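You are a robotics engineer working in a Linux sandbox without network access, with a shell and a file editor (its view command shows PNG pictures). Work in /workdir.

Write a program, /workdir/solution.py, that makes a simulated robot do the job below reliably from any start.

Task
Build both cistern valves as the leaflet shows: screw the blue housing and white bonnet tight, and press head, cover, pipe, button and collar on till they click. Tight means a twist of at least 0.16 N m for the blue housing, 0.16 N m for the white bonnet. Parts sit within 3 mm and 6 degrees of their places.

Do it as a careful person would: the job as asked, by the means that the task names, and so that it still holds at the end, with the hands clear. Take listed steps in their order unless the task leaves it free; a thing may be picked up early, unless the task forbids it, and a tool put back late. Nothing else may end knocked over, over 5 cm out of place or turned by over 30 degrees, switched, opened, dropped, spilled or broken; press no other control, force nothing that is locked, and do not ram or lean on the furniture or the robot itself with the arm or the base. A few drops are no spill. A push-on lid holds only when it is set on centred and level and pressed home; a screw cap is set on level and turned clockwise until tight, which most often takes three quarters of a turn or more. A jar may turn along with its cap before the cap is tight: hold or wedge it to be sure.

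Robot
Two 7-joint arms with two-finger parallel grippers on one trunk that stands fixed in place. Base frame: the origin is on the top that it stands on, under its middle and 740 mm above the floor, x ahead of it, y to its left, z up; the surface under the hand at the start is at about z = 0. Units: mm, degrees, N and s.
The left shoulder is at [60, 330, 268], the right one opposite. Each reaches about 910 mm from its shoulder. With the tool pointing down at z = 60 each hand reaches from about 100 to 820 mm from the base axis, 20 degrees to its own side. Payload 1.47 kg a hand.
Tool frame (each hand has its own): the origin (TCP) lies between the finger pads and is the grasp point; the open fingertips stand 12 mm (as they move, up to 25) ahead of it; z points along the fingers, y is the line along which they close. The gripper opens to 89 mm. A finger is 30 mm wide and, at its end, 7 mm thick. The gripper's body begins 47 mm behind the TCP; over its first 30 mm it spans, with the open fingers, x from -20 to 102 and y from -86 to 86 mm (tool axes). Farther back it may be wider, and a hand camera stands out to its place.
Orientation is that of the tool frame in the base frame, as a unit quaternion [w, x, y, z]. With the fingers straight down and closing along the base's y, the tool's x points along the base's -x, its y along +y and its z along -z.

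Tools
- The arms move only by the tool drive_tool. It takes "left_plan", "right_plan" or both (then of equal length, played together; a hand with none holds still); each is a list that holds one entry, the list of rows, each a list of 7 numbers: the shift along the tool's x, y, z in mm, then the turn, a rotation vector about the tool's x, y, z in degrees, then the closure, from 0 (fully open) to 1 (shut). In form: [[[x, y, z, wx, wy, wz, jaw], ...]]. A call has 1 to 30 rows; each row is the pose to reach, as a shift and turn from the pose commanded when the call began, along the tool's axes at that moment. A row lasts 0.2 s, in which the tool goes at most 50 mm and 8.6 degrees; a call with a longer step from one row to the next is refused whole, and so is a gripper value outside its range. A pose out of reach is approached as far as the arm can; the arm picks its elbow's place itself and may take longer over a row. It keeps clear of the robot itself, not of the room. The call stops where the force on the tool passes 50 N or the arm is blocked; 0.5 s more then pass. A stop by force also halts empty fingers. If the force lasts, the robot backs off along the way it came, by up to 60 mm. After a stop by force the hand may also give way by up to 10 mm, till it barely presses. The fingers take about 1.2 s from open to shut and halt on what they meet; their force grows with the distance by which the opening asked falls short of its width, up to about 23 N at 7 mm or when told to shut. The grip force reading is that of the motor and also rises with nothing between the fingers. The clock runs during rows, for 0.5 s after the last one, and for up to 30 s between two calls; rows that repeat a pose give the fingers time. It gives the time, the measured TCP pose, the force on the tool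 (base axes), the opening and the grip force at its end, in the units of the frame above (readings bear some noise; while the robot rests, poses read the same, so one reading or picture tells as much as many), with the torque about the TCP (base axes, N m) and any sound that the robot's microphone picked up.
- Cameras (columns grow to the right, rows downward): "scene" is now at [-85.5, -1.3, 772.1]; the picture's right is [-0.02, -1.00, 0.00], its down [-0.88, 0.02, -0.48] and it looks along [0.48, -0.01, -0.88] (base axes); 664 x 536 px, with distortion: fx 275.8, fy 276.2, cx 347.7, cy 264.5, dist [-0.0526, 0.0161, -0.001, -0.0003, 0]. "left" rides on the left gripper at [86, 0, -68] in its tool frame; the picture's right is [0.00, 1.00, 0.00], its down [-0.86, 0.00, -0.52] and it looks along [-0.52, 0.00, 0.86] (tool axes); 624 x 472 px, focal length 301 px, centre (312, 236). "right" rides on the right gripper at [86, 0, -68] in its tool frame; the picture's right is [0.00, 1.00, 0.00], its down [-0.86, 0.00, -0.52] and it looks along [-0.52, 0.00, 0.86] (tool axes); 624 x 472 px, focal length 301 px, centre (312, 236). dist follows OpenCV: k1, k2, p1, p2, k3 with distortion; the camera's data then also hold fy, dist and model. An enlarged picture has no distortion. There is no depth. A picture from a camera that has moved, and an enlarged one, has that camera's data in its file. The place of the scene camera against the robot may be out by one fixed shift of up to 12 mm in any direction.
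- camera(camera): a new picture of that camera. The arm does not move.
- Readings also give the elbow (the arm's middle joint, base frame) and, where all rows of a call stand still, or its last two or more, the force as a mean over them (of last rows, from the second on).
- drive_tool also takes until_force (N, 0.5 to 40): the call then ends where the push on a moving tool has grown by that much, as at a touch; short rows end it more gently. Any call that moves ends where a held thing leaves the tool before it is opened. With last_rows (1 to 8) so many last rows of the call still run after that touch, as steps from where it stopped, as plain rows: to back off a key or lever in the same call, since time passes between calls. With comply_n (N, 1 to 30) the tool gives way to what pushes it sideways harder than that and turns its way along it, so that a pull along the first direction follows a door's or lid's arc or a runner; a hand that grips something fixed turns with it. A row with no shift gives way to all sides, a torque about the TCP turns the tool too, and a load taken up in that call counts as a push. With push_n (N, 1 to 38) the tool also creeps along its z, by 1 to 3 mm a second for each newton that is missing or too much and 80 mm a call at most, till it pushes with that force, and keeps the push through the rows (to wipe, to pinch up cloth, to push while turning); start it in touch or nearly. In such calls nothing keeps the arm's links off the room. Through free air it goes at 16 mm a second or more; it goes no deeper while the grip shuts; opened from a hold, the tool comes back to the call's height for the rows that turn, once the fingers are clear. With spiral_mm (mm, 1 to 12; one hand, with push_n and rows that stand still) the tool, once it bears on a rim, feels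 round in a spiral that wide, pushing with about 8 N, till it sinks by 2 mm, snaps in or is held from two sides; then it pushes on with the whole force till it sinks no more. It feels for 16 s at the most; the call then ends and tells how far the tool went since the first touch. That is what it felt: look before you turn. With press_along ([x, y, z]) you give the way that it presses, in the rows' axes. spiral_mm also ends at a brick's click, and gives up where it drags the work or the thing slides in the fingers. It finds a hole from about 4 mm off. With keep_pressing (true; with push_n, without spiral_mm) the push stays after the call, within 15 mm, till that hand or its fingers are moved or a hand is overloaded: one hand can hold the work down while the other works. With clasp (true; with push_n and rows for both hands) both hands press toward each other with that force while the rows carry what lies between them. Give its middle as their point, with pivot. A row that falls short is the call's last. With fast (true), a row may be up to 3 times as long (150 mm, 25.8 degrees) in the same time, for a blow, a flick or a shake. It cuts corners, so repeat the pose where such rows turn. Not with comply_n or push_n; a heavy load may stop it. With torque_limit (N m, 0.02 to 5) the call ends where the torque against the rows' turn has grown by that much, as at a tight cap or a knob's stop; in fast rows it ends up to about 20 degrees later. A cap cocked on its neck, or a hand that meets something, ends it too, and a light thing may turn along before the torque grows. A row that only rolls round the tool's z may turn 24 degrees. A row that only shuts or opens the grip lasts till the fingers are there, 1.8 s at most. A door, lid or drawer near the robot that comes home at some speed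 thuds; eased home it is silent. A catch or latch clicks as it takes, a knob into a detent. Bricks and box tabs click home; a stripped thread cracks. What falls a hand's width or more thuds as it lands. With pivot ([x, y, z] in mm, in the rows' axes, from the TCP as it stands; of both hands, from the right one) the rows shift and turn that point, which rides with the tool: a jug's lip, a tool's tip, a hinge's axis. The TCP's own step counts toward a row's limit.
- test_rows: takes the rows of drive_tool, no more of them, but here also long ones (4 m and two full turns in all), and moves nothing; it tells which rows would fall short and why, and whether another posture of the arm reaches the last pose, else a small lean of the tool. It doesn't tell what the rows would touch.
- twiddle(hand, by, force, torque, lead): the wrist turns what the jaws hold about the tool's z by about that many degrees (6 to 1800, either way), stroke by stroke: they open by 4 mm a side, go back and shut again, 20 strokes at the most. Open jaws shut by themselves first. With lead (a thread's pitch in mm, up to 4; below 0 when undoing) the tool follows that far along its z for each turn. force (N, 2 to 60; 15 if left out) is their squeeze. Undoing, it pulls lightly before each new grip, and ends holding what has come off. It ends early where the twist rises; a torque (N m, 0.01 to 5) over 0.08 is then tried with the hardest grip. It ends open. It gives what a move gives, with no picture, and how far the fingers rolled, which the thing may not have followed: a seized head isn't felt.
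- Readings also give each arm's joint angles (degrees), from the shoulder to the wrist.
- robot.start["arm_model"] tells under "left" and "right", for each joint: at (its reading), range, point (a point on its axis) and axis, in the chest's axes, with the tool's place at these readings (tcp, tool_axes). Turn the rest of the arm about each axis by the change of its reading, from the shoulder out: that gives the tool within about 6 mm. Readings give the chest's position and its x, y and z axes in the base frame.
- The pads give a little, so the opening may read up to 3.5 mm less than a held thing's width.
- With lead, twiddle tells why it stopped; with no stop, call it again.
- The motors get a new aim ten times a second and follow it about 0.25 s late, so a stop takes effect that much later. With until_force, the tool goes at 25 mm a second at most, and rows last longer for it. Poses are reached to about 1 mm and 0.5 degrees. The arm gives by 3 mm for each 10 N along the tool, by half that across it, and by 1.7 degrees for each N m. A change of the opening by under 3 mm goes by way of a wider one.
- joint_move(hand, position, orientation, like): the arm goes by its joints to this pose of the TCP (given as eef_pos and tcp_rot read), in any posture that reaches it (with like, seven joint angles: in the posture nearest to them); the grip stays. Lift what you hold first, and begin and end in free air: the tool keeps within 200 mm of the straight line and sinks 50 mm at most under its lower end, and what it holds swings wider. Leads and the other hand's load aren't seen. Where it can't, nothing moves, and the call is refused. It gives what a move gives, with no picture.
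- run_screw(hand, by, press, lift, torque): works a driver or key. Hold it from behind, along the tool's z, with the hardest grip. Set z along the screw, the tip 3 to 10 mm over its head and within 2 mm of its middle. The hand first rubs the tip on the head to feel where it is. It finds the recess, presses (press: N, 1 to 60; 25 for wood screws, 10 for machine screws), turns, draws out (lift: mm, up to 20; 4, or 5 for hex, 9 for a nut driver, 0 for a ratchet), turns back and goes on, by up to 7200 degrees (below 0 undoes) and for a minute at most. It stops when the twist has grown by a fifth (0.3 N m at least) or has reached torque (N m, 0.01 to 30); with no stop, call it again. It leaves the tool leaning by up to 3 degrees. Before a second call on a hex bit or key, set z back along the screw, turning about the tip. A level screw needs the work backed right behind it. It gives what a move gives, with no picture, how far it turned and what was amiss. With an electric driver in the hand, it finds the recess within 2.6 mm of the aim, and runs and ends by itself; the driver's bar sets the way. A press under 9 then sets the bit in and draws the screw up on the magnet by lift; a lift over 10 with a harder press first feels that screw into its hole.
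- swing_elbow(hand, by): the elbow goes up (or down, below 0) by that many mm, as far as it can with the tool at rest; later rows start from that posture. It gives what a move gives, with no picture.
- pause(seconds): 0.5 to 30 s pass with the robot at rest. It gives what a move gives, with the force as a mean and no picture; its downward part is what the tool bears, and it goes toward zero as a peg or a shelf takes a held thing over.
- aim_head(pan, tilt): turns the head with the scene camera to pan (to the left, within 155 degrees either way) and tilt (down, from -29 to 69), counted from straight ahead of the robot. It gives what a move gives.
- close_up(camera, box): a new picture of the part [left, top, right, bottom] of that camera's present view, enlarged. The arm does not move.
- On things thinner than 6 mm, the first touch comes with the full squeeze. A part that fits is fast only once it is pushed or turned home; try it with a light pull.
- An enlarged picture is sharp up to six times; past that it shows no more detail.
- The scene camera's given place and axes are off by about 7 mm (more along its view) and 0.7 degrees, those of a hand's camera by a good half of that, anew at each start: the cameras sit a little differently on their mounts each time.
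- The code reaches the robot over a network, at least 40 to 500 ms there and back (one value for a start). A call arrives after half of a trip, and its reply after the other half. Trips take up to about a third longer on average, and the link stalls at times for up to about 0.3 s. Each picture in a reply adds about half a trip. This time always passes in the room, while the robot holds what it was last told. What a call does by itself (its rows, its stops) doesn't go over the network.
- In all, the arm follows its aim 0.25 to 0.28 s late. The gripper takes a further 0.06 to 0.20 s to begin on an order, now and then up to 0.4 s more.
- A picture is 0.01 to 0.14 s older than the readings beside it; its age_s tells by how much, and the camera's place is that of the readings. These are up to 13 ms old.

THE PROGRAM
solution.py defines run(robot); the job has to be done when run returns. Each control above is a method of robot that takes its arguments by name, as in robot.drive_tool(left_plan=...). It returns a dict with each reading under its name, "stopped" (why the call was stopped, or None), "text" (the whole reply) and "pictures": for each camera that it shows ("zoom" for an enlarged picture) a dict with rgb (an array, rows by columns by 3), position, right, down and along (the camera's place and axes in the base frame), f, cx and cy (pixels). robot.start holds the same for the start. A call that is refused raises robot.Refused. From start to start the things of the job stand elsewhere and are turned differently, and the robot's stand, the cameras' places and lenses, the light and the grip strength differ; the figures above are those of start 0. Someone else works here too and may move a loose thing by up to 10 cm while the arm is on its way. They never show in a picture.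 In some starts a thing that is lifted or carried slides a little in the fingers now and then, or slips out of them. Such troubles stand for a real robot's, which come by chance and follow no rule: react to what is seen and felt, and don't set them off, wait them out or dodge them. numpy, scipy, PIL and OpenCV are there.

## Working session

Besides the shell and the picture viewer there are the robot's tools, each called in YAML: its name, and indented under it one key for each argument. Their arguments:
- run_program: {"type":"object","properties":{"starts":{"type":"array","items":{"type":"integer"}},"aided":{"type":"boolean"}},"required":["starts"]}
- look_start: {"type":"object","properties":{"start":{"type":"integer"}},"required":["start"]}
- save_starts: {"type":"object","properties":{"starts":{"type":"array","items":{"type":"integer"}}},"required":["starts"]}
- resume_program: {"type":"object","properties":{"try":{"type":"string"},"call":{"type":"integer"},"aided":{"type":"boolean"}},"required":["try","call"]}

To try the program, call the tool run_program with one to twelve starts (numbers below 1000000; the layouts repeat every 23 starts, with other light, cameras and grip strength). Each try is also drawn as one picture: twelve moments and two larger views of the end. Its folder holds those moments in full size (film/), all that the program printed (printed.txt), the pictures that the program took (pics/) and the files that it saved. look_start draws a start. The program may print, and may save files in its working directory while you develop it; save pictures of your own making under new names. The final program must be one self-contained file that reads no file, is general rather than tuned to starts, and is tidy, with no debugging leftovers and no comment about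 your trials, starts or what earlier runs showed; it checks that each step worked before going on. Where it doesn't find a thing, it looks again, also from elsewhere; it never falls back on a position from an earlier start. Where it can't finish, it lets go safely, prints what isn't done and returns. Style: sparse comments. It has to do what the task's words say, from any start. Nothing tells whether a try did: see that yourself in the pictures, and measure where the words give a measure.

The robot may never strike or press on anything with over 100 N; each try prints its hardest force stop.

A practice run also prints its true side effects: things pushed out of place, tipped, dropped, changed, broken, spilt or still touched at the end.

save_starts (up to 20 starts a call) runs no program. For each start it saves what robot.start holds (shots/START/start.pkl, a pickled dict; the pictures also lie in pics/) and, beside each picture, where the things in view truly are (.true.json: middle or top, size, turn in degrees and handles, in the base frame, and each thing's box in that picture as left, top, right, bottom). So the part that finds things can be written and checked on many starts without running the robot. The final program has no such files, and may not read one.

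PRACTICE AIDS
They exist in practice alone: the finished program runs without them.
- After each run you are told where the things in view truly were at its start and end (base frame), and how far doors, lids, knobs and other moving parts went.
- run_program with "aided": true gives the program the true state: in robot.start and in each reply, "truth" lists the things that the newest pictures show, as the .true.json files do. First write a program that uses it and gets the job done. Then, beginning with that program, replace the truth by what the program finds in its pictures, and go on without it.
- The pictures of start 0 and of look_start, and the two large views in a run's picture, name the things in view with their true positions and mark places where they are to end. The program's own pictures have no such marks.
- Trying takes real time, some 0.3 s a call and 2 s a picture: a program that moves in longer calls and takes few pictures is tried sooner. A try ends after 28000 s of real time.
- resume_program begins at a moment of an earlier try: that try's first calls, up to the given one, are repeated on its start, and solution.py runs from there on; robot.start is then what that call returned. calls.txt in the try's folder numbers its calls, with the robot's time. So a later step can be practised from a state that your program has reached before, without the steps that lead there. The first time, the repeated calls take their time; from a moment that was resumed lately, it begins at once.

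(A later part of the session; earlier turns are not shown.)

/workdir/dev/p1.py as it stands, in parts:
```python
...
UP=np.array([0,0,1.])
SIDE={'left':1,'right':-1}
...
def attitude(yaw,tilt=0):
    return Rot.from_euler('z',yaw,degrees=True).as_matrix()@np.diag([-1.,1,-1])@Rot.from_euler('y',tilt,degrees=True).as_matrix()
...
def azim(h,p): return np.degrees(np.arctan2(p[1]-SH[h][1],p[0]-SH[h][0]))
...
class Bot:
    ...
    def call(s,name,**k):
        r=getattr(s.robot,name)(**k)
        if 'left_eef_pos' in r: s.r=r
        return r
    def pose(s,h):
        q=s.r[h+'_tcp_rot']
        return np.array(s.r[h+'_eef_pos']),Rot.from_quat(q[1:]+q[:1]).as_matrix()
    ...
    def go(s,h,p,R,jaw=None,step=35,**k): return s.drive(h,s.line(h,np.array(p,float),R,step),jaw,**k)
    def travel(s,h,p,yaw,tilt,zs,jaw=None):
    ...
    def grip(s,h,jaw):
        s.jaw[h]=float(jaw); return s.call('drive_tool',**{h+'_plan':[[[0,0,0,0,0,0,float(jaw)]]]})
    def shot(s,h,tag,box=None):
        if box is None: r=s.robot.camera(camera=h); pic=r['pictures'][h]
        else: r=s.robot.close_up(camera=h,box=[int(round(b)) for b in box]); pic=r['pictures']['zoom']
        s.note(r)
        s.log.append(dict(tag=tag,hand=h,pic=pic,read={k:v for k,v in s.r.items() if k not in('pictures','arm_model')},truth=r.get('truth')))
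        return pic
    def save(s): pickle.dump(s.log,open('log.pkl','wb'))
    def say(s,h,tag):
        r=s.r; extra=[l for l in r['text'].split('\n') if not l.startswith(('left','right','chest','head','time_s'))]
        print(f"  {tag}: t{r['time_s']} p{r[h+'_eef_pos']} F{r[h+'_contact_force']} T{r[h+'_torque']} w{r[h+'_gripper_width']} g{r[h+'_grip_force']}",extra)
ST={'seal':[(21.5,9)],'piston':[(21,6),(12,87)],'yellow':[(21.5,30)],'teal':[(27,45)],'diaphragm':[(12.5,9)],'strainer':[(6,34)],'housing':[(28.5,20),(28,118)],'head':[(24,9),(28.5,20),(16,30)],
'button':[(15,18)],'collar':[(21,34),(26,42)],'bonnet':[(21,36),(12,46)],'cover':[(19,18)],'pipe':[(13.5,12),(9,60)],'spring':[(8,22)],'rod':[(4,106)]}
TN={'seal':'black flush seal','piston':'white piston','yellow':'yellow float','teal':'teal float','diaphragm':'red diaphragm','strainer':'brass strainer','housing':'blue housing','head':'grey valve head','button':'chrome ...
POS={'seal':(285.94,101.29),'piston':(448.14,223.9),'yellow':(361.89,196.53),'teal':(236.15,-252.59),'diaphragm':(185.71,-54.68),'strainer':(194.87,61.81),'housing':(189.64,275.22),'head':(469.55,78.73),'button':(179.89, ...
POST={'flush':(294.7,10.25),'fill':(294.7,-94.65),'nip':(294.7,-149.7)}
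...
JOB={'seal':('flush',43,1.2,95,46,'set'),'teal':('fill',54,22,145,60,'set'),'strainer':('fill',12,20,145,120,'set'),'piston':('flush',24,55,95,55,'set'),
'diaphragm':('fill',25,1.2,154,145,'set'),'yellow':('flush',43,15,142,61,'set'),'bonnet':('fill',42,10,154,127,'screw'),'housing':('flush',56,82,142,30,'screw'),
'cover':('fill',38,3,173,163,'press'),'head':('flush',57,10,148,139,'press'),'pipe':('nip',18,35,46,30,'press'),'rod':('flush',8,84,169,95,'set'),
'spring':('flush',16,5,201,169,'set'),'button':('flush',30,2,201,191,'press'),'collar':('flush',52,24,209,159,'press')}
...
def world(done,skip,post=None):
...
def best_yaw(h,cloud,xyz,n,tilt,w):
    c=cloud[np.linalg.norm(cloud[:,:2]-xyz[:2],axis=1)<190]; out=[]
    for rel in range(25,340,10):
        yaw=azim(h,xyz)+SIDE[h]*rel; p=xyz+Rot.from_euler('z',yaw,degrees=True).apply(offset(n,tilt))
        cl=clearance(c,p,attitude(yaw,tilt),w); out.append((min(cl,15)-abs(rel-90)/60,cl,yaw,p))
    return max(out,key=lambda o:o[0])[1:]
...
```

run_program:
  starts: [0]
  aided: true

```text
start 0: the program ran to its end; ended at 184 s after 151 calls; force stops 0; side effects: none; picture: runs/009_start0/film.png
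truly, at the start (base frame, mm): black flush seal middle [287.0, 101.0, 5.0], turned -165.0 degrees; white piston middle [448.0, 224.0, 44.0], turned 44.0 degrees; yellow float middle [362.0, 196.0, 15.0], turned 129.0 degrees; orange push rod middle [420.0, -122.0, 59.0], turned -90.0 degrees; button spring middle [388.0, 100.0, 11.0], turned 39.0 degrees; teal float middle [237.0, -253.0, 23.0], turned -106.0 degrees; brass strainer middle [195.0, 62.0, 17.0], turned -61.0 degrees; red diaphragm middle [186.0, -55.0, 5.0], turned 80.0 degrees; blue housing middle [190.0, 275.0, 59.0], turned 133.0 degrees; grey valve head middle [470.0, 79.0, 15.0], turned -44.0 degrees; chrome push button middle [180.0, 152.0, 9.0], turned 107.0 degrees; button collar middle [397.0, 336.0, 21.0], turned 152.0 degrees; white bonnet middle [464.0, -300.0, 23.0], turned 153.0 degrees; green cover middle [371.0, -44.0, 9.0], turned 176.0 degrees; purple refill pipe middle [484.0, -124.0, 30.0], turned 32.0 degrees; leaflet middle [668.0, -140.0, 133.0], turned -97.0 degrees
truly, at the end (base frame, mm): black flush seal middle [295.0, 10.0, 51.0], turned -45.0 degrees; white piston middle [295.0, 10.0, 99.0], turned 10.0 degrees; yellow float middle [295.0, 11.0, 76.0], turned 100.0 degrees; orange push rod middle [420.0, -122.0, 59.0], turned -90.0 degrees; button spring middle [388.0, 100.0, 11.0], turned 39.0 degrees; teal float middle [295.0, -96.0, 83.0], turned -85.0 degrees; red diaphragm middle [295.0, -95.0, 157.0], turned 63.0 degrees; blue housing middle [190.0, 275.0, 59.0], turned 133.0 degrees; grey valve head middle [470.0, 79.0, 15.0], turned -44.0 degrees; chrome push button middle [180.0, 152.0, 9.0], turned 107.0 degrees; button collar middle [397.0, 336.0, 21.0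], turned 152.0 degrees; white bonnet middle [464.0, -300.0, 23.0], turned 153.0 degrees; green cover middle [371.0, -44.0, 9.0], turned 176.0 degrees; purple refill pipe middle [484.0, -124.0, 30.0], turned 32.0 degrees; leaflet middle [668.0, -140.0, 133.0], turned -97.0 degrees
0.79, 0.24)]
   settle [(2.99, 0.26), (0.27, 0.46), (0.24, 0.36), (0.74, 0.27)]
  gripped: t111.9 p[448.0, 223.3, 79.7] F[0.5, 0.1, 0.3] T[0.01, -0.03, 0.02] w24.2 g23.0 []
   settle [(2.75, 0.34), (1.31, 0.34), (0.6, 0.41), (0.78, 0.32)]
  hover: t119.4 p[294.6, 10.3, 180.4] F[-0.7, -0.6, -0.7] T[0.01, 0.01, 0.02] w23.4 g22.7 []
   truth [295.0, 11.0, 144.0] 0
  down: t122.5 p[294.0, 9.7, 134.9] F[0.0, 0.6, 0.5] T[0.0, 0.01, 0.01] w23.4 g22.9 ["stopped in row 10 (left hand): the force on the tool changed by as much as was asked; the commanded pose now lies on the row's line, as far along as the tool got"]
   foot z [294.2   9.6  55.2]
  open: t123.9 p[294.0, 9.7, 134.9] F[-0.2, 0.5, 0.3] T[-0.02, 0.01, -0.01] w33.9 g0.0 []
   truth [295.0, 10.0, 99.0] 0
diaphragm right clear 31.1 64.3 yaw -20 -40
   settle [(56.86, 0.25), (2.01, 0.12), (1.13, 0.46), (1.33, 0.04)]
   settle [(3.11, 0.19), (0.68, 0.04), (1.0, 0.2), (0.62, 0.12)]
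  gripped: t143.0 p[186.6, -54.6, 26.0] F[0.0, -0.1, 0.7] T[0.0, -0.03, -0.03] w24.6 g23.2 []
   settle [(1.41, 0.26), (0.82, 0.23), (1.11, 0.23), (0.92, 0.17)]
  hover: t149.2 p[296.2, -94.5, 187.2] F[-0.2, 0.2, -0.8] T[-0.02, 0.02, 0.02] w24.6 g23.0 []
   truth [296.0, -94.0, 166.0] 1
  down: t150.4 p[295.9, -94.2, 182.5] F[0.5, 0.0, 0.6] T[0.01, -0.02, -0.02] w24.6 g22.9 ["stopped in row 3 (right hand): the force on the tool changed by as much as was asked; the commanded pose now lies on the row's line, as far along as the tool got"]
   foot z [295.2 -93.9 156.5]
  open: t151.8 p[295.6, -94.9, 182.5] F[0.6, -0.8, -1.0] T[0.04, -0.01, 0.0] w34.8 g0.0 []
   truth [295.0, -95.0, 157.0] 18
yellow left clear 58.0 29.9 yaw 61 31
   settle [(49.89, 0.25), (1.09, 0.13), (0.22, 0.44), (1.29, 0.07)]
   settle [(1.97, 0.42), (0.4, 0.13), (1.47, 0.13), (0.64, 0.13)]
  gripped: t169.2 p[361.7, 196.8, 39.2] F[0.3, -0.2, 0.5] T[-0.01, -0.02, 0.0] w42.4 g23.2 []
   settle [(3.39, 0.32), (1.3, 0.34), (1.02, 0.3), (0.72, 0.21)]
  hover: t176.1 p[294.9, 9.6, 186.8] F[0.4, 0.6, -0.5] T[0.0, 0.0, -0.03] w42.4 g22.8 []
   truth [295.0, 10.0, 163.0] 0
  down: t180.8 p[295.1, 10.9, 100.3] F[-0.1, -0.4, -0.1] T[0.01, 0.01, 0.01] w42.4 g22.5 ["stopped in row 18 (left hand): the force on the tool changed by as much as was asked; the commanded pose now lies on the row's line, as far along as the tool got"]
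   foot z [295.   10.5  61.1]
  open: t182.6 p[295.1, 10.8, 100.2] F[-0.2, 0.4, 0.0] T[-0.02, -0.03, -0.04] w52.3 g0.2 []
   truth [295.0, 11.0, 76.0] 0
```

```bash
cd /workdir; cat runs/009*/printed.txt; tail -3 runs/009*/calls.txt
```

```text
seal left clear 10.1 18.6 yaw 270 31
   settle [(56.28, 0.25), (1.98, 0.16), (0.45, 0.16), (0.84, 0.39)]
   settle [(2.69, 0.3), (0.68, 0.39), (0.79, 0.5), (1.39, 0.32)]
  gripped: t22.7 p[285.3, 102.1, 24.3] F[0.4, 0.6, 1.0] T[0.03, 0.02, 0.01] w41.5 g23.0 []
   settle [(1.14, 0.07), (0.77, 0.12), (1.07, 0.12), (0.61, 0.05)]
  hover: t35.4 p[293.6, 9.2, 126.2] F[0.1, 0.5, 0.0] T[0.0, -0.01, -0.02] w41.5 g21.9 []
   truth [295.0, 10.0, 104.0] 1
  down: t36.8 p[294.0, 8.5, 120.2] F[-0.3, 0.1, 0.9] T[0.0, 0.02, 0.01] w41.5 g22.5 ["stopped in row 3 (left hand): the force on the tool changed by as much as was asked; the commanded pose now lies on the row's line, as far along as the tool got"]
   foot z [294.4   9.5  95.9]
  open: t38.1 p[294.0, 8.6, 120.1] F[0.2, -0.4, 0.1] T[0.02, 0.01, 0.0] w53.0 g0.2 []
   truth [295.0, 10.0, 51.0] 0
teal right clear 44.4 40.5 yaw -61 -40
   settle [(39.13, 0.13), (0.77, 0.17), (0.67, 0.13), (1.19, 0.13)]
   settle [(2.35, 0.62), (1.06, 0.3), (0.61, 0.32), (0.56, 0.56)]
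  gripped: t56.6 p[235.8, -252.4, 44.5] F[0.0, -0.2, 0.1] T[-0.01, 0.03, 0.01] w51.9 g22.5 []
   settle [(3.32, 0.48), (2.1, 0.47), (1.08, 0.52), (0.95, 0.41)]
  hover: t63.1 p[294.5, -95.7, 195.5] F[-0.1, 0.1, 0.5] T[0.03, 0.0, 0.0] w51.9 g22.3 []
   truth [295.0, -96.0, 174.0] 1
  down: t68.0 p[293.8, -95.2, 104.2] F[0.2, 0.1, 1.0] T[-0.03, -0.01, 0.01] w51.9 g22.3 ["stopped in row 19 (right hand): the force on the tool changed by as much as was asked; the commanded pose now lies on the row's line, as far along as the tool got"]
   foot z [294.2 -95.1  59.7]
  open: t69.4 p[293.9, -95.5, 104.2] F[-0.2, -0.6, 0.1] T[0.0, -0.05, -0.01] w63.6 g0.2 []
   truth [295.0, -96.0, 83.0] 0
strainer left clear 28.2 89.4 yaw 22 24
   settle [(49.42, 0.21), (2.33, 0.16), (1.28, 0.12), (0.61, 0.75)]
   settle [(2.07, 0.29), (0.77, 0.21), (0.8, 0.48), (0.69, 0.48)]
  gripped: t88.0 p[194.3, 61.8, 44.7] F[-0.2, 0.2, 0.6] T[-0.02, 0.01, -0.01] w12.2 g23.4 []
   settle [(2.47, 0.27), (1.43, 0.26), (1.14, 0.26), (1.26, 0.36)]
  hover: t94.8 p[294.4, -95.7, 195.4] F[0.1, -0.6, -1.3] T[0.03, 0.01, -0.01] w12.2 g23.0 []
   truth [295.0, -95.0, 166.0] 1
  down: t96.5 p[293.9, -94.7, 171.9] F[1.6, -0.7, 0.3] T[0.0, -0.03, 0.03] w12.2 g22.6 []
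   foot z [294.6 -94.4 127.2]
  open: t98.0 p[293.9, -94.7, 171.8] F[-0.9, 0.9, -0.3] T[-0.01, 0.02, 0.0] w21.6 g0.1 []
   truth [295.0, -95.0, 142.0] 0
piston left clear 47.2 45.6 yaw 70 31
   settle [(31.1, 0.18), (2.17, 0.18), (0.82, 0.24), (0.79, 0.24)]
   settle [(2.99, 0.26), (0.27, 0.46), (0.24, 0.36), (0.74, 0.27)]
  gripped: t111.9 p[448.0, 223.3, 79.7] F[0.5, 0.1, 0.3] T[0.01, -0.03, 0.02] w24.2 g23.0 []
   settle [(2.75, 0.34), (1.31, 0.34), (0.6, 0.41), (0.78, 0.32)]
  hover: t119.4 p[294.6, 10.3, 180.4] F[-0.7, -0.6, -0.7] T[0.01, 0.01, 0.02] w23.4 g22.7 []
   truth [295.0, 11.0, 144.0] 0
  down: t122.5 p[294.0, 9.7, 134.9] F[0.0, 0.6, 0.5] T[0.0, 0.01, 0.01] w23.4 g22.9 ["stopped in row 10 (left hand): the force on the tool changed by as much as was asked; the commanded pose now lies on the row's line, as far along as the tool got"]
   foot z [294.2   9.6  55.2]
  open: t123.9 p[294.0, 9.7, 134.9] F[-0.2, 0.5, 0.3] T[-0.02, 0.01, -0.01] w33.9 g0.0 []
   truth [295.0, 10.0, 99.0] 0
diaphragm right clear 31.1 64.3 yaw -20 -40
   settle [(56.86, 0.25), (2.01, 0.12), (1.13, 0.46), (1.33, 0.04)]
   settle [(3.11, 0.19), (0.68, 0.04), (1.0, 0.2), (0.62, 0.12)]
  gripped: t143.0 p[186.6, -54.6, 26.0] F[0.0, -0.1, 0.7] T[0.0, -0.03, -0.03] w24.6 g23.2 []
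   settle [(1.41, 0.26), (0.82, 0.23), (1.11, 0.23), (0.92, 0.17)]
  hover: t149.2 p[296.2, -94.5, 187.2] F[-0.2, 0.2, -0.8] T[-0.02, 0.02, 0.02] w24.6 g23.0 []
   truth [296.0, -94.0, 166.0] 1
  down: t150.4 p[295.9, -94.2, 182.5] F[0.5, 0.0, 0.6] T[0.01, -0.02, -0.02] w24.6 g22.9 ["stopped in row 3 (right hand): the force on the tool changed by as much as was asked; the commanded pose now lies on the row's line, as far along as the tool got"]
   foot z [295.2 -93.9 156.5]
  open: t151.8 p[295.6, -94.9, 182.5] F[0.6, -0.8, -1.0] T[0.04, -0.01, 0.0] w34.8 g0.0 []
   truth [295.0, -95.0, 157.0] 18
yellow left clear 58.0 29.9 yaw 61 31
   settle [(49.89, 0.25), (1.09, 0.13), (0.22, 0.44), (1.29, 0.07)]
   settle [(1.97, 0.42), (0.4, 0.13), (1.47, 0.13), (0.64, 0.13)]
  gripped: t169.2 p[361.7, 196.8, 39.2] F[0.3, -0.2, 0.5] T[-0.01, -0.02, 0.0] w42.4 g23.2 []
   settle [(3.39, 0.32), (1.3, 0.34), (1.02, 0.3), (0.72, 0.21)]
  hover: t176.1 p[294.9, 9.6, 186.8] F[0.4, 0.6, -0.5] T[0.0, 0.0, -0.03] w42.4 g22.8 []
   truth [295.0, 10.0, 163.0] 0
  down: t180.8 p[295.1, 10.9, 100.3] F[-0.1, -0.4, -0.1] T[0.01, 0.01, 0.01] w42.4 g22.5 ["stopped in row 18 (left hand): the force on the tool changed by as much as was asked; the commanded pose now lies on the row's line, as far along as the tool got"]
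   foot z [295.   10.5  61.1]
  open: t182.6 p[295.1, 10.8, 100.2] F[-0.2, 0.4, 0.0] T[-0.02, -0.03, -0.04] w52.3 g0.2 []
   truth [295.0, 11.0, 76.0] 0
149 182.6 s drive_tool
150 183.8 s drive_tool
151 183.8 s close_up
```

```bash
cd /workdir; ls . dev runs; cat > dev/e6.py <<'E'
def run(robot):
    b=Bot(robot); h='left'
    b.travel('right',np.array([330,-480,330.]),-120,0,330)
    b.travel(h,np.array([295,10,200.]),30,0,300)
    p0,R0=b.pose(h); cmd=np.zeros(6); out=[]
    def step(d,n=1,tag=''):
        nonlocal cmd
        d=np.array(d,float); cmd=cmd+d
        r=b.call('drive_tool',left_plan=[[[*d.tolist(),0.0]]*n])
        p,R=b.pose(h); m=np.r_[R0.T@(p-p0),Rot.from_matrix(R0.T@R).as_rotvec(degrees=True)]
        print(tag,r['time_s'],'cmd',cmd.round(2)[:3],'err',(m-cmd).round(2),r['left_joint angles'])
    for i in range(3): step([0]*6,tag='zero')
    for i in range(2):
        b.call('pause',seconds=1); print('pause',b.pose(h)[0]-p0)
    for s in (1,-1):
        for i in range(8): step([.3*s,0,0,0,0,0],tag='x')
    for s in (1,-1):
        for i in range(8): step([0,.3*s,0,0,0,0],tag='y')
    for s in (1,-1):
        for i in range(6): step([0,0,1*s,0,0,0],tag='z')
    for i in range(3):
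        step([0,0,-15,0,0,0],tag='up'); step([0,0,15,0,0,0],tag='down')
    for i in range(5): step([0,0,10,0,0,0],tag='down')
E
cat dev/p1.py dev/e6.py > solution.py
```

```text
.:
dev
pics
runs
shots
solution.py
start0

dev:
ba.pkl
ba.py
base0.py
e1.py
e2.py
e3.py
e4.py
e5.py
fx.py
fx2.py
geo.py
gr.py
mont.py
p1.py

runs:
002_start0
003_start0
004_start0
005_start0
006_start0
007_start0
008_start0
009_start0
```

run_program:
  starts: [0]
  aided: true

```text
start 0: the program ran to its end; ended at 56 s after 62 calls; force stops 0; side effects: none; picture: runs/010_start0/film.png
truly, at the start (base frame, mm): black flush seal middle [287.0, 101.0, 5.0], turned -165.0 degrees; white piston middle [448.0, 224.0, 44.0], turned 44.0 degrees; yellow float middle [362.0, 196.0, 15.0], turned 129.0 degrees; orange push rod middle [420.0, -122.0, 59.0], turned -90.0 degrees; button spring middle [388.0, 100.0, 11.0], turned 39.0 degrees; teal float middle [237.0, -253.0, 23.0], turned -106.0 degrees; brass strainer middle [195.0, 62.0, 17.0], turned -61.0 degrees; red diaphragm middle [186.0, -55.0, 5.0], turned 80.0 degrees; blue housing middle [190.0, 275.0, 59.0], turned 133.0 degrees; grey valve head middle [470.0, 79.0, 15.0], turned -44.0 degrees; chrome push button middle [180.0, 152.0, 9.0], turned 107.0 degrees; button collar middle [397.0, 336.0, 21.0], turned 152.0 degrees; white bonnet middle [464.0, -300.0, 23.0], turned 153.0 degrees; green cover middle [371.0, -44.0, 9.0], turned 176.0 degrees; purple refill pipe middle [484.0, -124.0, 30.0], turned 32.0 degrees; leaflet middle [668.0, -140.0, 133.0], turned -97.0 degrees
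truly, at the end (base frame, mm): black flush seal middle [287.0, 101.0, 5.0], turned -165.0 degrees; white piston middle [448.0, 224.0, 44.0], turned 44.0 degrees; yellow float middle [362.0, 196.0, 15.0], turned 129.0 degrees; orange push rod middle [420.0, -122.0, 59.0], turned -90.0 degrees; button spring middle [388.0, 100.0, 11.0], turned 39.0 degrees; teal float middle [237.0, -253.0, 23.0], turned -106.0 degrees; brass strainer middle [195.0, 62.0, 17.0], turned -61.0 degrees; red diaphragm middle [186.0, -55.0, 5.0], turned 80.0 degrees; blue housing middle [190.0, 275.0, 59.0], turned 133.0 degrees; grey valve head middle [470.0, 79.0, 15.0], turned -44.0 degrees; chrome push button middle [180.0, 152.0, 9.0], turned 107.0 degrees; button collar middle [397.0, 336.0, 21.0], turned 152.0 degrees; white bonnet middle [464.0, -300.0, 23.0], turned 153.0 degrees; green cover middle [371.0, -44.0, 9.0], turned 176.0 degrees; purple refill pipe middle [484.0, -124.0, 30.0], turned 32.0 degrees; leaflet middle [668.0, -140.0, 133.0], turned -97.0 degrees
0.0, 57.3, -96.1]
z 39.4 cmd [-0. -0.  2.] err [-1.22 -1.88  0.1   0.11  0.03  0.14] [53.8, -11.8, -0.2, 134.6, 0.0, 57.3, -96.2]
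z 40.2 cmd [-0. -0.  3.] err [-1.08 -1.91  0.1   0.11  0.03  0.14] [53.8, -11.7, -0.2, 134.7, 0.0, 57.1, -96.2]
z 41.0 cmd [-0. -0.  4.] err [-1.07 -2.14  0.4   0.11  0.03  0.14] [53.8, -11.7, -0.1, 134.8, 0.0, 56.9, -96.2]
z 41.8 cmd [-0. -0.  5.] err [-1.17 -1.97  0.3   0.11  0.03  0.14] [53.8, -11.6, -0.1, 134.9, 0.0, 56.7, -96.2]
z 42.6 cmd [-0. -0.  6.] err [-1.05 -1.78  0.5   0.11  0.03  0.14] [53.8, -11.5, -0.1, 135.0, 0.0, 56.5, -96.2]
z 43.4 cmd [-0. -0.  5.] err [-1.17 -1.97  0.4   0.11  0.03  0.14] [53.8, -11.6, -0.1, 135.0, 0.0, 56.7, -96.2]
z 44.1 cmd [-0. -0.  4.] err [-1.22 -1.88 -0.    0.11  0.03  0.14] [53.8, -11.7, -0.1, 134.9, 0.0, 56.9, -96.2]
z 45.0 cmd [-0. -0.  3.] err [ 0.   -1.4   0.2   0.11  0.03  0.14] [53.8, -11.9, 0.0, 134.9, 0.0, 57.0, -96.1]
z 45.8 cmd [-0. -0.  2.] err [ 0.04 -1.26  0.2   0.11  0.03  0.14] [53.8, -12.0, 0.0, 134.8, 0.0, 57.2, -96.1]
z 46.5 cmd [-0. -0.  1.] err [ 0.04 -1.26  1.2   0.11  0.03  0.14] [53.8, -12.0, 0.0, 134.8, 0.0, 57.2, -96.1]
z 47.4 cmd [-0. -0.  0.] err [-0.06 -1.08  0.2   0.11  0.03  0.14] [53.8, -12.1, 0.0, 134.6, 0.0, 57.5, -96.1]
up 48.1 cmd [ -0.  -0. -15.] err [-0.53 -1.66  1.1   0.11  0.03  0.14] [53.7, -12.9, 0.0, 132.9, 0.0, 60.1, -96.2]
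down 49.0 cmd [-0. -0.  0.] err [-1.1  -1.69  1.5   0.11  0.03  0.14] [53.6, -11.9, 0.0, 134.6, 0.0, 57.4, -96.3]
up 49.8 cmd [ -0.  -0. -15.] err [-0.77 -0.65  2.4   0.11  0.03  0.14] [53.5, -13.1, 0.1, 133.2, 0.0, 59.8, -96.2]
down 50.5 cmd [-0. -0.  0.] err [-0.88 -0.87  1.7   0.   -0.    0.14] [53.4, -12.1, 0.2, 134.7, 0.1, 57.4, -96.3]
up 51.4 cmd [ -0.  -0. -15.] err [-0.26 -0.93  2.3   0.11  0.03  0.14] [53.4, -13.0, 0.3, 133.2, 0.1, 59.8, -96.2]
down 52.1 cmd [-0. -0.  0.] err [-0.11 -0.41  1.6   0.11  0.03  0.14] [53.3, -12.2, 0.4, 134.9, 0.1, 57.4, -96.2]
down 53.0 cmd [-0. -0. 10.] err [-0.3  -1.48  1.1   0.   -0.    0.14] [53.3, -11.3, 0.4, 135.6, 0.1, 55.7, -96.2]
down 53.8 cmd [-0. -0. 20.] err [-0.33 -1.63  1.3   0.   -0.    0.14] [53.2, -10.4, 0.5, 136.6, 0.1, 53.9, -96.3]
down 54.6 cmd [-0. -0. 30.] err [-0.42 -2.28  0.1   0.11  0.03  0.14] [53.2, -9.6, 0.5, 137.3, 0.1, 52.3, -96.3]
down 55.4 cmd [-0. -0. 40.] err [-0.5  -2.35  0.9   0.   -0.    0.14] [53.1, -8.5, 0.6, 138.2, 0.1, 50.4, -96.3]
down 56.2 cmd [-0. -0. 50.] err [-0.3  -1.91 -0.2   0.11  0.03  0.14] [53.0, -7.8, 0.6, 139.1, 0.1, 48.7, -96.3]
```

```bash
cd /workdir; cat $(ls -d runs/* | tail -1)/printed.txt
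```

```text
zero 7.4 cmd [0. 0. 0.] err [-0.29  0.3  -0.1   0.11  0.03  0.14] [53.9, -12.5, -0.2, 134.8, 0.0, 57.7, -96.1]
zero 8.2 cmd [0. 0. 0.] err [-0.29  0.3  -0.1   0.11  0.03  0.14] [53.9, -12.5, -0.2, 134.8, 0.0, 57.7, -96.1]
zero 9.0 cmd [0. 0. 0.] err [-0.29  0.3  -0.1   0.11  0.03  0.14] [53.9, -12.5, -0.2, 134.8, 0.0, 57.7, -96.1]
pause [0.1 0.4 0.1]
pause [0.1 0.4 0.1]
x 12.9 cmd [0.3 0.  0. ] err [ 0.04 -0.38 -0.1   0.11  0.03  0.14] [53.9, -12.3, -0.1, 134.7, 0.0, 57.7, -96.1]
x 13.8 cmd [0.6 0.  0. ] err [-0.21 -0.47  0.8   0.11  0.03  0.14] [53.9, -12.2, -0.1, 134.8, 0.0, 57.5, -96.1]
x 14.5 cmd [0.9 0.  0. ] err [-0.58 -0.74  0.1   0.11  0.03  0.14] [53.9, -12.3, -0.1, 134.7, 0.0, 57.6, -96.1]
x 15.3 cmd [1.2 0.  0. ] err [-0.47 -1.66 -0.    0.11  0.03  0.14] [54.0, -12.1, -0.1, 134.5, 0.0, 57.6, -96.0]
x 16.1 cmd [1.5 0.  0. ] err [-0.82 -1.57  0.1   0.11  0.03  0.14] [54.0, -12.1, -0.1, 134.5, 0.0, 57.6, -96.0]
x 16.9 cmd [1.8 0.  0. ] err [-0.39 -2.42 -0.11  0.11  0.03  0.14] [54.0, -12.0, 0.0, 134.4, 0.0, 57.6, -95.9]
x 17.7 cmd [2.1 0.  0. ] err [-0.79 -2.25 -0.01  0.11  0.03  0.14] [54.0, -12.0, 0.0, 134.4, 0.0, 57.6, -95.9]
x 18.6 cmd [2.4 0.  0. ] err [-1.67 -1.66  0.1   0.11  0.03  0.14] [53.9, -12.1, -0.1, 134.5, 0.0, 57.6, -96.0]
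x 19.3 cmd [2.1 0.  0. ] err [-1.28 -1.61  0.1   0.11  0.03  0.14] [53.9, -12.1, -0.1, 134.5, 0.0, 57.6, -96.0]
x 20.1 cmd [1.8 0.  0. ] err [-0.98 -1.61  0.1   0.11  0.03  0.14] [53.9, -12.1, -0.1, 134.5, 0.0, 57.6, -96.0]
x 20.9 cmd [1.5 0.  0. ] err [-0.68 -1.61  0.1   0.11  0.03  0.14] [53.9, -12.1, -0.1, 134.5, 0.0, 57.6, -96.0]
x 21.8 cmd [1.2 0.  0. ] err [-0.38 -1.61  0.1   0.11  0.03  0.14] [53.9, -12.1, -0.1, 134.5, 0.0, 57.6, -96.0]
x 22.6 cmd [0.9 0.  0. ] err [-1.58 -1.21  0.1   0.11  0.03  0.14] [53.8, -12.2, -0.2, 134.6, 0.0, 57.6, -96.2]
x 23.4 cmd [0.6 0.  0. ] err [-1.11 -1.11  0.1   0.11  0.03  0.14] [53.9, -12.2, -0.2, 134.6, 0.0, 57.6, -96.2]
x 24.1 cmd [0.3 0.  0. ] err [-0.76 -1.2   0.1   0.11  0.03  0.14] [53.9, -12.2, -0.2, 134.6, 0.0, 57.6, -96.2]
x 24.9 cmd [-0.  0.  0.] err [-0.46 -1.2   0.1   0.11  0.03  0.14] [53.9, -12.2, -0.2, 134.6, 0.0, 57.6, -96.2]
y 25.8 cmd [-0.   0.3  0. ] err [-0.51 -1.41  0.1   0.11  0.03  0.14] [53.9, -12.2, -0.2, 134.6, 0.0, 57.6, -96.2]
y 26.6 cmd [-0.   0.6  0. ] err [-0.88 -1.46  0.5   0.11  0.03  0.14] [53.8, -12.2, -0.2, 134.7, 0.0, 57.5, -96.2]
y 27.4 cmd [-0.   0.9  0. ] err [-0.76 -1.58  0.7   0.11  0.03  0.14] [53.8, -12.2, -0.2, 134.7, 0.0, 57.5, -96.2]
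y 28.1 cmd [-0.   1.2  0. ] err [-0.76 -1.88  0.7   0.11  0.03  0.14] [53.8, -12.2, -0.2, 134.7, 0.0, 57.5, -96.2]
y 29.0 cmd [-0.   1.5  0. ] err [-0.76 -2.18  0.7   0.11  0.03  0.14] [53.8, -12.2, -0.2, 134.7, 0.0, 57.5, -96.2]
y 29.8 cmd [-0.   1.8  0. ] err [-0.85 -2.53  0.7   0.11  0.03  0.14] [53.8, -12.2, -0.2, 134.7, 0.0, 57.5, -96.2]
y 30.6 cmd [-0.   2.1  0. ] err [-0.04 -1.43  0.6   0.11  0.03  0.14] [53.8, -12.5, -0.1, 135.0, 0.0, 57.5, -96.2]
y 31.4 cmd [-0.   2.4  0. ] err [-0.13 -1.78  0.6   0.11  0.03  0.14] [53.8, -12.4, -0.1, 135.0, 0.0, 57.5, -96.2]
y 32.2 cmd [-0.   2.1  0. ] err [-0.13 -1.48  0.6   0.11  0.03  0.14] [53.8, -12.4, -0.1, 135.0, 0.0, 57.5, -96.2]
y 33.0 cmd [-0.   1.8  0. ] err [-1.56 -1.9   0.7   0.11  0.03  0.14] [53.8, -12.3, -0.2, 134.8, 0.0, 57.5, -96.3]
y 33.8 cmd [-0.   1.5  0. ] err [-1.48 -1.55  0.7   0.11  0.03  0.14] [53.8, -12.3, -0.2, 134.8, -0.1, 57.5, -96.3]
y 34.6 cmd [-0.   1.2  0. ] err [-0.52 -2.09  0.7   0.11  0.03  0.14] [53.8, -12.2, -0.1, 134.7, 0.0, 57.5, -96.2]
y 35.4 cmd [-0.   0.9  0. ] err [-0.66 -1.75  0.7   0.11  0.03  0.14] [53.8, -12.2, -0.2, 134.7, 0.0, 57.5, -96.2]
y 36.2 cmd [-0.   0.6  0. ] err [-0.66 -1.45  0.7   0.11  0.03  0.14] [53.8, -12.2, -0.2, 134.7, 0.0, 57.5, -96.2]
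y 37.0 cmd [-0.   0.3  0. ] err [-0.07 -1.96  0.8   0.11  0.03  0.14] [53.9, -12.0, -0.1, 134.5, 0.0, 57.5, -96.1]
y 37.8 cmd [-0. -0.  0.] err [-0.12 -1.58  0.9   0.11  0.03  0.14] [53.9, -12.0, -0.1, 134.6, 0.0, 57.5, -96.1]
z 38.6 cmd [-0. -0.  1.] err [-0.21 -1.63  1.    0.11  0.03  0.14] [53.9, -11.9, -0.1, 134.7, 0.0, 57.3, -96.1]
z 39.4 cmd [-0. -0.  2.] err [-1.22 -1.88  0.1   0.11  0.03  0.14] [53.8, -11.8, -0.2, 134.6, 0.0, 57.3, -96.2]
z 40.2 cmd [-0. -0.  3.] err [-1.08 -1.91  0.1   0.11  0.03  0.14] [53.8, -11.7, -0.2, 134.7, 0.0, 57.1, -96.2]
z 41.0 cmd [-0. -0.  4.] err [-1.07 -2.14  0.4   0.11  0.03  0.14] [53.8, -11.7, -0.1, 134.8, 0.0, 56.9, -96.2]
z 41.8 cmd [-0. -0.  5.] err [-1.17 -1.97  0.3   0.11  0.03  0.14] [53.8, -11.6, -0.1, 134.9, 0.0, 56.7, -96.2]
z 42.6 cmd [-0. -0.  6.] err [-1.05 -1.78  0.5   0.11  0.03  0.14] [53.8, -11.5, -0.1, 135.0, 0.0, 56.5, -96.2]
z 43.4 cmd [-0. -0.  5.] err [-1.17 -1.97  0.4   0.11  0.03  0.14] [53.8, -11.6, -0.1, 135.0, 0.0, 56.7, -96.2]
z 44.1 cmd [-0. -0.  4.] err [-1.22 -1.88 -0.    0.11  0.03  0.14] [53.8, -11.7, -0.1, 134.9, 0.0, 56.9, -96.2]
z 45.0 cmd [-0. -0.  3.] err [ 0.   -1.4   0.2   0.11  0.03  0.14] [53.8, -11.9, 0.0, 134.9, 0.0, 57.0, -96.1]
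z 45.8 cmd [-0. -0.  2.] err [ 0.04 -1.26  0.2   0.11  0.03  0.14] [53.8, -12.0, 0.0, 134.8, 0.0, 57.2, -96.1]
z 46.5 cmd [-0. -0.  1.] err [ 0.04 -1.26  1.2   0.11  0.03  0.14] [53.8, -12.0, 0.0, 134.8, 0.0, 57.2, -96.1]
z 47.4 cmd [-0. -0.  0.] err [-0.06 -1.08  0.2   0.11  0.03  0.14] [53.8, -12.1, 0.0, 134.6, 0.0, 57.5, -96.1]
up 48.1 cmd [ -0.  -0. -15.] err [-0.53 -1.66  1.1   0.11  0.03  0.14] [53.7, -12.9, 0.0, 132.9, 0.0, 60.1, -96.2]
down 49.0 cmd [-0. -0.  0.] err [-1.1  -1.69  1.5   0.11  0.03  0.14] [53.6, -11.9, 0.0, 134.6, 0.0, 57.4, -96.3]
up 49.8 cmd [ -0.  -0. -15.] err [-0.77 -0.65  2.4   0.11  0.03  0.14] [53.5, -13.1, 0.1, 133.2, 0.0, 59.8, -96.2]
down 50.5 cmd [-0. -0.  0.] err [-0.88 -0.87  1.7   0.   -0.    0.14] [53.4, -12.1, 0.2, 134.7, 0.1, 57.4, -96.3]
up 51.4 cmd [ -0.  -0. -15.] err [-0.26 -0.93  2.3   0.11  0.03  0.14] [53.4, -13.0, 0.3, 133.2, 0.1, 59.8, -96.2]
down 52.1 cmd [-0. -0.  0.] err [-0.11 -0.41  1.6   0.11  0.03  0.14] [53.3, -12.2, 0.4, 134.9, 0.1, 57.4, -96.2]
down 53.0 cmd [-0. -0. 10.] err [-0.3  -1.48  1.1   0.   -0.    0.14] [53.3, -11.3, 0.4, 135.6, 0.1, 55.7, -96.2]
down 53.8 cmd [-0. -0. 20.] err [-0.33 -1.63  1.3   0.   -0.    0.14] [53.2, -10.4, 0.5, 136.6, 0.1, 53.9, -96.3]
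down 54.6 cmd [-0. -0. 30.] err [-0.42 -2.28  0.1   0.11  0.03  0.14] [53.2, -9.6, 0.5, 137.3, 0.1, 52.3, -96.3]
down 55.4 cmd [-0. -0. 40.] err [-0.5  -2.35  0.9   0.   -0.    0.14] [53.1, -8.5, 0.6, 138.2, 0.1, 50.4, -96.3]
down 56.2 cmd [-0. -0. 50.] err [-0.3  -1.91 -0.2   0.11  0.03  0.14] [53.0, -7.8, 0.6, 139.1, 0.1, 48.7, -96.3]
```

```bash
cd /workdir/dev; cat > e7.py <<'E'
JOB.update({'diaphragm':('fill',25,1.5,159,145,'set'),'strainer':('fill',12,18,145,125,'set'),'bonnet':('fill',42,10,159,127,'screw')})
def foot(b,h,rel): p,R=b.pose(h); return (p+R@rel).round(1)
def tr(b,n): t=b.truth[TN[n]]; print('   truth',t['centre'],t['tilt'],t['foot_top_z'],t['yaw'])
def still(b,h,n=1,**k): return b.call('drive_tool',**{h+'_plan':[[[0,0,0,0,0,0,b.jaw[h]]]*n]},**k)
def do(b,n,done,h=None):
    post,w,tz,entry,seat,mode=JOB[n]; z0=6 if n=='rod' else 0
    src=np.array([*POS[n],z0]); dst=np.array([*POST[post],seat]); h=h or ('left' if src[1]>0 else 'right'); o='left' if h=='right' else 'right'
    tilt=-20 if n=='pipe' else 0
    if abs(b.pose(o)[0][1])<440: b.travel(o,np.array([330,SIDE[o]*480,330.]),azim(o,[330,SIDE[o]*480])+SIDE[o]*90,0,330)
    cl,yaw,p=best_yaw(h,world(done,n),src,n,tilt,w+12); cl2,yaw2,p2=best_yaw(h,world(done,n,post),dst,n,tilt,w+10)
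    print(n,h,'clear',round(cl,1),round(cl2,1),'yaw',round(yaw),round(yaw2))
    R=attitude(yaw,tilt); R2=attitude(yaw2,tilt)
    b.travel(h,p+UP*max(70,ST[n][-1][1]-tz+30),yaw,tilt,270,jaw=1-(w+12)/89)
    b.shot(h,n+' hover',[156,140,468,376])
    b.go(h,p+UP*4,R,step=20); b.go(h,p,R)
    b.grip(h,1); b.say(h,'gripped'); b.shot(h,n+' gripped',[156,170,468,406])
    pg,Rg=b.pose(h); rel=Rg.T@(src-pg); rel[1]=0
    hover=np.array([*POST[post],entry+5])-R2@rel
    b.travel(h,hover+UP*4,yaw2,tilt,225+(p-src)[2]); b.go(h,hover,R2); print('   foot',foot(b,h,rel))
    b.shot(h,n+' carried',[156,170,468,406]); tr(b,n)
    down=(R2.T@-UP).tolist()
    still(b,h,push_n={'set':8,'screw':6,'press':10}[mode],spiral_mm=3,press_along=down); b.say(h,'spiral'); print('   foot',foot(b,h,rel))
    b.shot(h,n+' in',[156,170,468,406]); tr(b,n)
    if mode=='press':
        for f in (16,24,32):
            r=still(b,h,5,push_n=f,press_along=down); b.say(h,f'push{f}'); print('   foot',foot(b,h,rel))
            if 'click' in r['text']: break
    if mode=='screw':
        for i in range(3):
            r=b.call('twiddle',hand=h,by=720,force=20,torque=0.22,lead=3); b.say(h,'twiddle'); print('   foot',foot(b,h,rel))
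            b.shot(h,n+' turned',[156,170,468,406]); tr(b,n)
            if r['stopped'] or 'twist' in r['text']: break
    b.grip(h,1-(w+10)/89); b.say(h,'open')
    pp,RR=b.pose(h); b.go(h,[*pp[:2],max(pp[2]+60,entry+60)],RR); b.shot(h,n+' placed',[156,140,468,376]); tr(b,n)
    done.append(n)
def run(robot):
    b=Bot(robot); done=[]
    try:
        for n in list(JOB)[:8]: do(b,n,done)
    finally: b.save()
E
cat p1.py e7.py > ../solution.py
```

```text
(no output)
```

run_program:
  starts: [0]
  aided: true

```text
start 0: the program ran to its end; ended at 275 s after 125 calls; force stops 0; side effects: none; picture: runs/011_start0/film.png
truly, at the start (base frame, mm): black flush seal middle [287.0, 101.0, 5.0], turned -165.0 degrees; white piston middle [448.0, 224.0, 44.0], turned 44.0 degrees; yellow float middle [362.0, 196.0, 15.0], turned 129.0 degrees; orange push rod middle [420.0, -122.0, 59.0], turned -90.0 degrees; button spring middle [388.0, 100.0, 11.0], turned 39.0 degrees; teal float middle [237.0, -253.0, 23.0], turned -106.0 degrees; brass strainer middle [195.0, 62.0, 17.0], turned -61.0 degrees; red diaphragm middle [186.0, -55.0, 5.0], turned 80.0 degrees; blue housing middle [190.0, 275.0, 59.0], turned 133.0 degrees; grey valve head middle [470.0, 79.0, 15.0], turned -44.0 degrees; chrome push button middle [180.0, 152.0, 9.0], turned 107.0 degrees; button collar middle [397.0, 336.0, 21.0], turned 152.0 degrees; white bonnet middle [464.0, -300.0, 23.0], turned 153.0 degrees; green cover middle [371.0, -44.0, 9.0], turned 176.0 degrees; purple refill pipe middle [484.0, -124.0, 30.0], turned 32.0 degrees; leaflet middle [668.0, -140.0, 133.0], turned -97.0 degrees
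truly, at the end (base frame, mm): black flush seal middle [295.0, 9.0, 51.0], turned -42.0 degrees; white piston middle [294.0, 10.0, 99.0], turned 9.0 degrees; yellow float middle [295.0, 10.0, 76.0], turned 101.0 degrees; orange push rod middle [420.0, -122.0, 59.0], turned -90.0 degrees; button spring middle [388.0, 100.0, 11.0], turned 39.0 degrees; teal float middle [295.0, -95.0, 83.0], turned -87.0 degrees; red diaphragm middle [295.0, -95.0, 150.0], turned 60.0 degrees; blue housing middle [190.0, 275.0, 59.0], turned 133.0 degrees; grey valve head middle [470.0, 79.0, 15.0], turned -44.0 degrees; chrome push button middle [180.0, 152.0, 9.0], turned 107.0 degrees; button collar middle [397.0, 336.0, 21.0], turned 152.0 degrees; white bonnet middle [471.0, -250.0, 23.0], turned 153.0 degrees; green cover middle [371.0, -44.0, 9.0], turned 176.0 degrees; purple refill pipe middle [484.0, -124.0, 30.0], turned 32.0 degrees
154.0] 62.0
  open: t152.2 p[291.9, -92.9, 170.7] F[0.4, 0.0, -0.5] T[0.02, 0.03, 0.0] w34.8 g0.0 []
   truth [294.0, -94.0, 150.0] 0 [145.0, 154.0] 63.0
yellow left clear 58.0 29.9 yaw 61 31
  gripped: t164.3 p[361.9, 196.5, 38.7] F[-0.7, 0.0, 0.6] T[0.0, 0.0, 0.0] w42.6 g22.0 []
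   foot [295.2   9.6 146.5]
   truth [295.0, 10.0, 162.0] 0 [147.0, 177.0] 100.0
  spiral: t181.6 p[294.7, 10.1, 105.7] F[-0.9, -0.5, -1.0] T[-0.04, -0.01, -0.01] w42.6 g22.3 []
   foot [294.5  10.1  67. ]
   truth [295.0, 10.0, 82.0] 0 [67.0, 97.0] 100.0
  open: t183.2 p[294.7, 10.1, 105.7] F[-1.0, 0.3, 0.0] T[-0.04, 0.02, 0.01] w52.3 g0.0 []
   truth [295.0, 10.0, 76.0] 0 [61.0, 91.0] 101.0
bonnet right clear 67.9 58.0 yaw -81 -40
  gripped: t195.9 p[463.1, -299.4, 33.9] F[0.6, -0.6, -0.7] T[-0.01, 0.03, 0.0] w0.0 g19.0 []
   foot [294.3 -94.6 163.8]
   truth [471.0, -250.0, 23.0] 0 [0.0, 46.0] 153.0
  spiral: t219.0 p[294.3, -94.3, 183.3] F[-1.8, -1.0, 6.5] T[-0.01, 0.03, -0.03] w0.0 g18.3 ['the right tool went since the first touch: [-0.3, -0.3, -0.1]']
   foot [294.7 -94.3 149.4]
   truth [471.0, -250.0, 23.0] 0 [0.0, 46.0] 153.0
  twiddle: t239.1 p[295.5, -94.4, 183.8] F[0.1, 0.3, 0.1] T[0.01, 0.01, -0.05] w0.0 g19.1 ['fingers rolled: 300.0', 'strokes: 2', 'stopped: the grip shut on nothing']
   foot [295.2 -94.4 149.9]
   truth [471.0, -250.0, 23.0] 0 [0.0, 46.0] 153.0
  open: t240.9 p[295.5, -94.4, 183.8] F[0.9, -0.7, 0.4] T[0.02, -0.01, -0.02] w51.7 g0.0 []
   truth [471.0, -250.0, 23.0] 0 [0.0, 46.0] 153.0
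housing left clear 106.1 27.3 yaw 62 31
TRAVEL STOP stopped in row 10 (left hand): the arm was blocked (arm near the robot's body); the commanded pose is now the measured one
  gripped: t252.3 p[188.8, 276.1, 237.7] F[-0.2, 0.3, -0.1] T[0.0, 0.03, 0.0] w0.3 g18.8 ['stops so far: 1']
   foot [295.3  10.2 147.3]
   truth [190.0, 275.0, 59.0] 0 [0.0, 118.0] 133.0
  spiral: t269.2 p[298.0, 12.3, 304.6] F[-0.3, -0.4, 0.4] T[0.01, 0.0, -0.02] w0.3 g18.5 ['stops so far: 1']
   foot [295.8   9.9  66.9]
   truth [190.0, 275.0, 59.0] 0 [0.0, 118.0] 133.0
  twiddle: t271.4 p[298.0, 12.3, 304.6] F[0.5, 0.0, -0.3] T[-0.02, 0.02, 0.0] w0.3 g18.4 ['stops so far: 1', 'fingers rolled: 0.0', 'strokes: 0', 'stopped: the jaws are shut, and hold nothing']
   foot [295.8   9.9  66.9]
   truth [190.0, 275.0, 59.0] 0 [0.0, 118.0] 133.0
  open: t273.4 p[297.9, 12.4, 304.4] F[0.3, 0.1, 0.1] T[-0.01, -0.01, 0.01] w65.4 g0.1 ['stops so far: 1']
   truth [190.0, 275.0, 59.0] 0 [0.0, 118.0] 133.0
```

```bash
cd /workdir; cut -c1-420 $(ls -d runs/* | tail -1)/printed.txt | head -60; tail -2 $(ls -d runs/* | tail -1)/calls.txt
```

```text
seal left clear 10.1 18.6 yaw 270 31
  gripped: t17.5 p[286.3, 101.7, 24.7] F[0.6, -0.1, 0.1] T[0.02, -0.01, 0.03] w41.6 g22.1 []
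   foot [295.1  10.4  99.5]
   truth [295.0, 11.0, 104.0] 1 [99.0, 109.0] -44.0
  spiral: t36.8 p[293.6, 10.0, 71.2] F[1.6, -0.4, 0.6] T[0.01, 0.02, 0.01] w41.6 g22.7 ['the left tool went since the first touch: [-1.2, 0.0, 0.3]', 'stopped in row 1 (left hand): it sank and bears again, or is held from two sides; the commanded pose is now the measured one']
   foot [294.1   9.9  46.5]
   truth [294.0, 10.0, 51.0] 1 [46.0, 56.0] -44.0
  open: t38.1 p[293.6, 10.1, 71.2] F[-0.3, 0.0, -0.2] T[-0.04, 0.03, 0.01] w52.7 g0.0 []
   truth [295.0, 10.0, 51.0] 0 [46.0, 55.0] -44.0
teal right clear 44.4 40.5 yaw -61 -40
  gripped: t51.2 p[236.3, -252.1, 44.2] F[0.7, -0.4, 0.3] T[0.0, 0.01, 0.01] w51.9 g22.9 []
   foot [294.8 -95.3 149.5]
   truth [295.0, -96.0, 172.0] 1 [149.0, 195.0] -85.0
  spiral: t68.1 p[294.6, -95.3, 113.4] F[0.2, 0.1, 0.4] T[0.0, 0.0, 0.01] w51.9 g22.9 []
   foot [294.4 -95.5  69.2]
   truth [295.0, -96.0, 92.0] 1 [69.0, 115.0] -85.0
  open: t69.5 p[294.6, -95.3, 113.4] F[-0.3, 0.7, -1.4] T[0.01, 0.03, 0.02] w63.6 g0.0 []
   truth [295.0, -95.0, 83.0] 0 [60.0, 105.0] -87.0
strainer left clear 28.2 91.0 yaw 22 24
  gripped: t83.1 p[195.4, 61.9, 43.5] F[-0.1, 0.5, -0.3] T[-0.01, 0.04, -0.02] w11.8 g22.5 []
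   foot [295.1 -94.4 149.1]
   truth [295.0, -94.0, 166.0] 0 [149.0, 183.0] -60.0
  spiral: t95.0 p[294.8, -93.9, 170.5] F[0.7, -0.8, -0.3] T[0.01, -0.04, 0.0] w11.8 g22.8 ['the left tool went since the first touch: [-0.8, 0.8, 0.2]', 'stopped in row 1 (left hand): it sank and bears again, or is held from two sides; the commanded pose is now the measured one']
   foot [294.9 -94.8 127. ]
   truth [295.0, -94.0, 144.0] 1 [127.0, 161.0] -59.0
  open: t96.6 p[294.8, -93.8, 170.3] F[1.1, -0.2, 0.4] T[-0.01, 0.05, 0.0] w21.8 g0.0 []
   truth [295.0, -95.0, 142.0] 0 [125.0, 159.0] -56.0
piston left clear 47.2 42.8 yaw 70 31
  gripped: t104.9 p[448.0, 223.9, 79.5] F[1.1, 0.0, 0.3] T[-0.01, -0.01, -0.04] w24.0 g22.6 []
   foot [293.7   9.7 100.2]
   truth [294.0, 10.0, 144.0] 0 [100.0, 187.0] 6.0
  spiral: t126.1 p[295.1, 9.2, 133.4] F[-0.5, 1.0, 0.8] T[0.02, 0.0, 0.0] w23.5 g23.1 ['the left tool went since the first touch: [0.3, -0.6, -0.9]', 'stopped in row 1 (left hand): it sank and bears again, or is held from two sides; the commanded pose is now the measured one']
   foot [295.2  10.2  53.9]
   truth [295.0, 9.0, 99.0] 1 [55.0, 143.0] 9.0
  open: t127.5 p[295.1, 9.2, 133.3] F[0.3, -0.5, -0.3] T[-0.01, 0.03, 0.0] w33.7 g0.1 []
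   truth [294.0, 10.0, 99.0] 0 [55.0, 142.0] 9.0
diaphragm right clear 31.1 64.3 yaw -20 -40
  gripped: t142.0 p[184.4, -54.5, 25.9] F[-0.2, -0.4, 1.0] T[0.01, 0.03, 0.01] w24.8 g22.7 []
   foot [294.2 -94.3 163.2]
   truth [294.0, -95.0, 168.0] 0 [163.0, 173.0] 61.0
  spiral: t150.8 p[291.9, -92.9, 170.7] F[-0.6, -0.4, 0.8] T[0.01, 0.0, 0.0] w24.8 g23.4 ['the right tool went since the first touch: [-1.5, -0.8, -12.4]', 'stopped in row 1 (right hand): it sank and bears again, or is held from two sides; the commanded pose is now the measured one']
   foot [293.1 -93.9 144.8]
   truth [294.0, -94.0, 150.0] 1 [145.0, 154.0] 62.0
  open: t152.2 p[291.9, -92.9, 170.7] F[0.4, 0.0, -0.5] T[0.02, 0.03, 0.0] w34.8 g0.0 []
   truth [294.0, -94.0, 150.0] 0 [145.0, 154.0] 63.0
yellow left clear 58.0 29.9 yaw 61 31
  gripped: t164.3 p[361.9, 196.5, 38.7] F[-0.7, 0.0, 0.6] T[0.0, 0.0, 0.0] w42.6 g22.0 []
   foot [295.2   9.6 146.5]
   truth [295.0, 10.0, 162.0] 0 [147.0, 177.0] 100.0
  spiral: t181.6 p[294.7, 10.1, 105.7] F[-0.9, -0.5, -1.0] T[-0.04, -0.01, -0.01] w42.6 g22.3 []
   foot [294.5  10.1  67. ]
   truth [295.0, 10.0, 82.0] 0 [67.0, 97.0] 100.0
  open: t183.2 p[294.7, 10.1, 105.7] F[-1.0, 0.3, 0.0] T[-0.04, 0.02, 0.01] w52.3 g0.0 []
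   truth [295.0, 10.0, 76.0] 0 [61.0, 91.0] 101.0
bonnet right clear 67.9 58.0 yaw -81 -40
  gripped: t195.9 p[463.1, -299.4, 33.9] F[0.6, -0.6, -0.7] T[-0.01, 0.03, 0.0] w0.0 g19.0 []
   foot [294.3 -94.6 163.8]
   truth [471.0, -250.0, 23.0] 0 [0.0, 46.0] 153.0
  spiral: t219.0 p[294.3, -94.3, 183.3] F[-1.8, -1.0, 6.5] T[-0.01, 0.03, -0.03] w0.0 g18.3 ['the right tool went since the first touch: [-0.3, -0.3, -0.1]']
   foot [294.7 -94.3 149.4]
124 274.4 s drive_tool
125 274.4 s close_up
```

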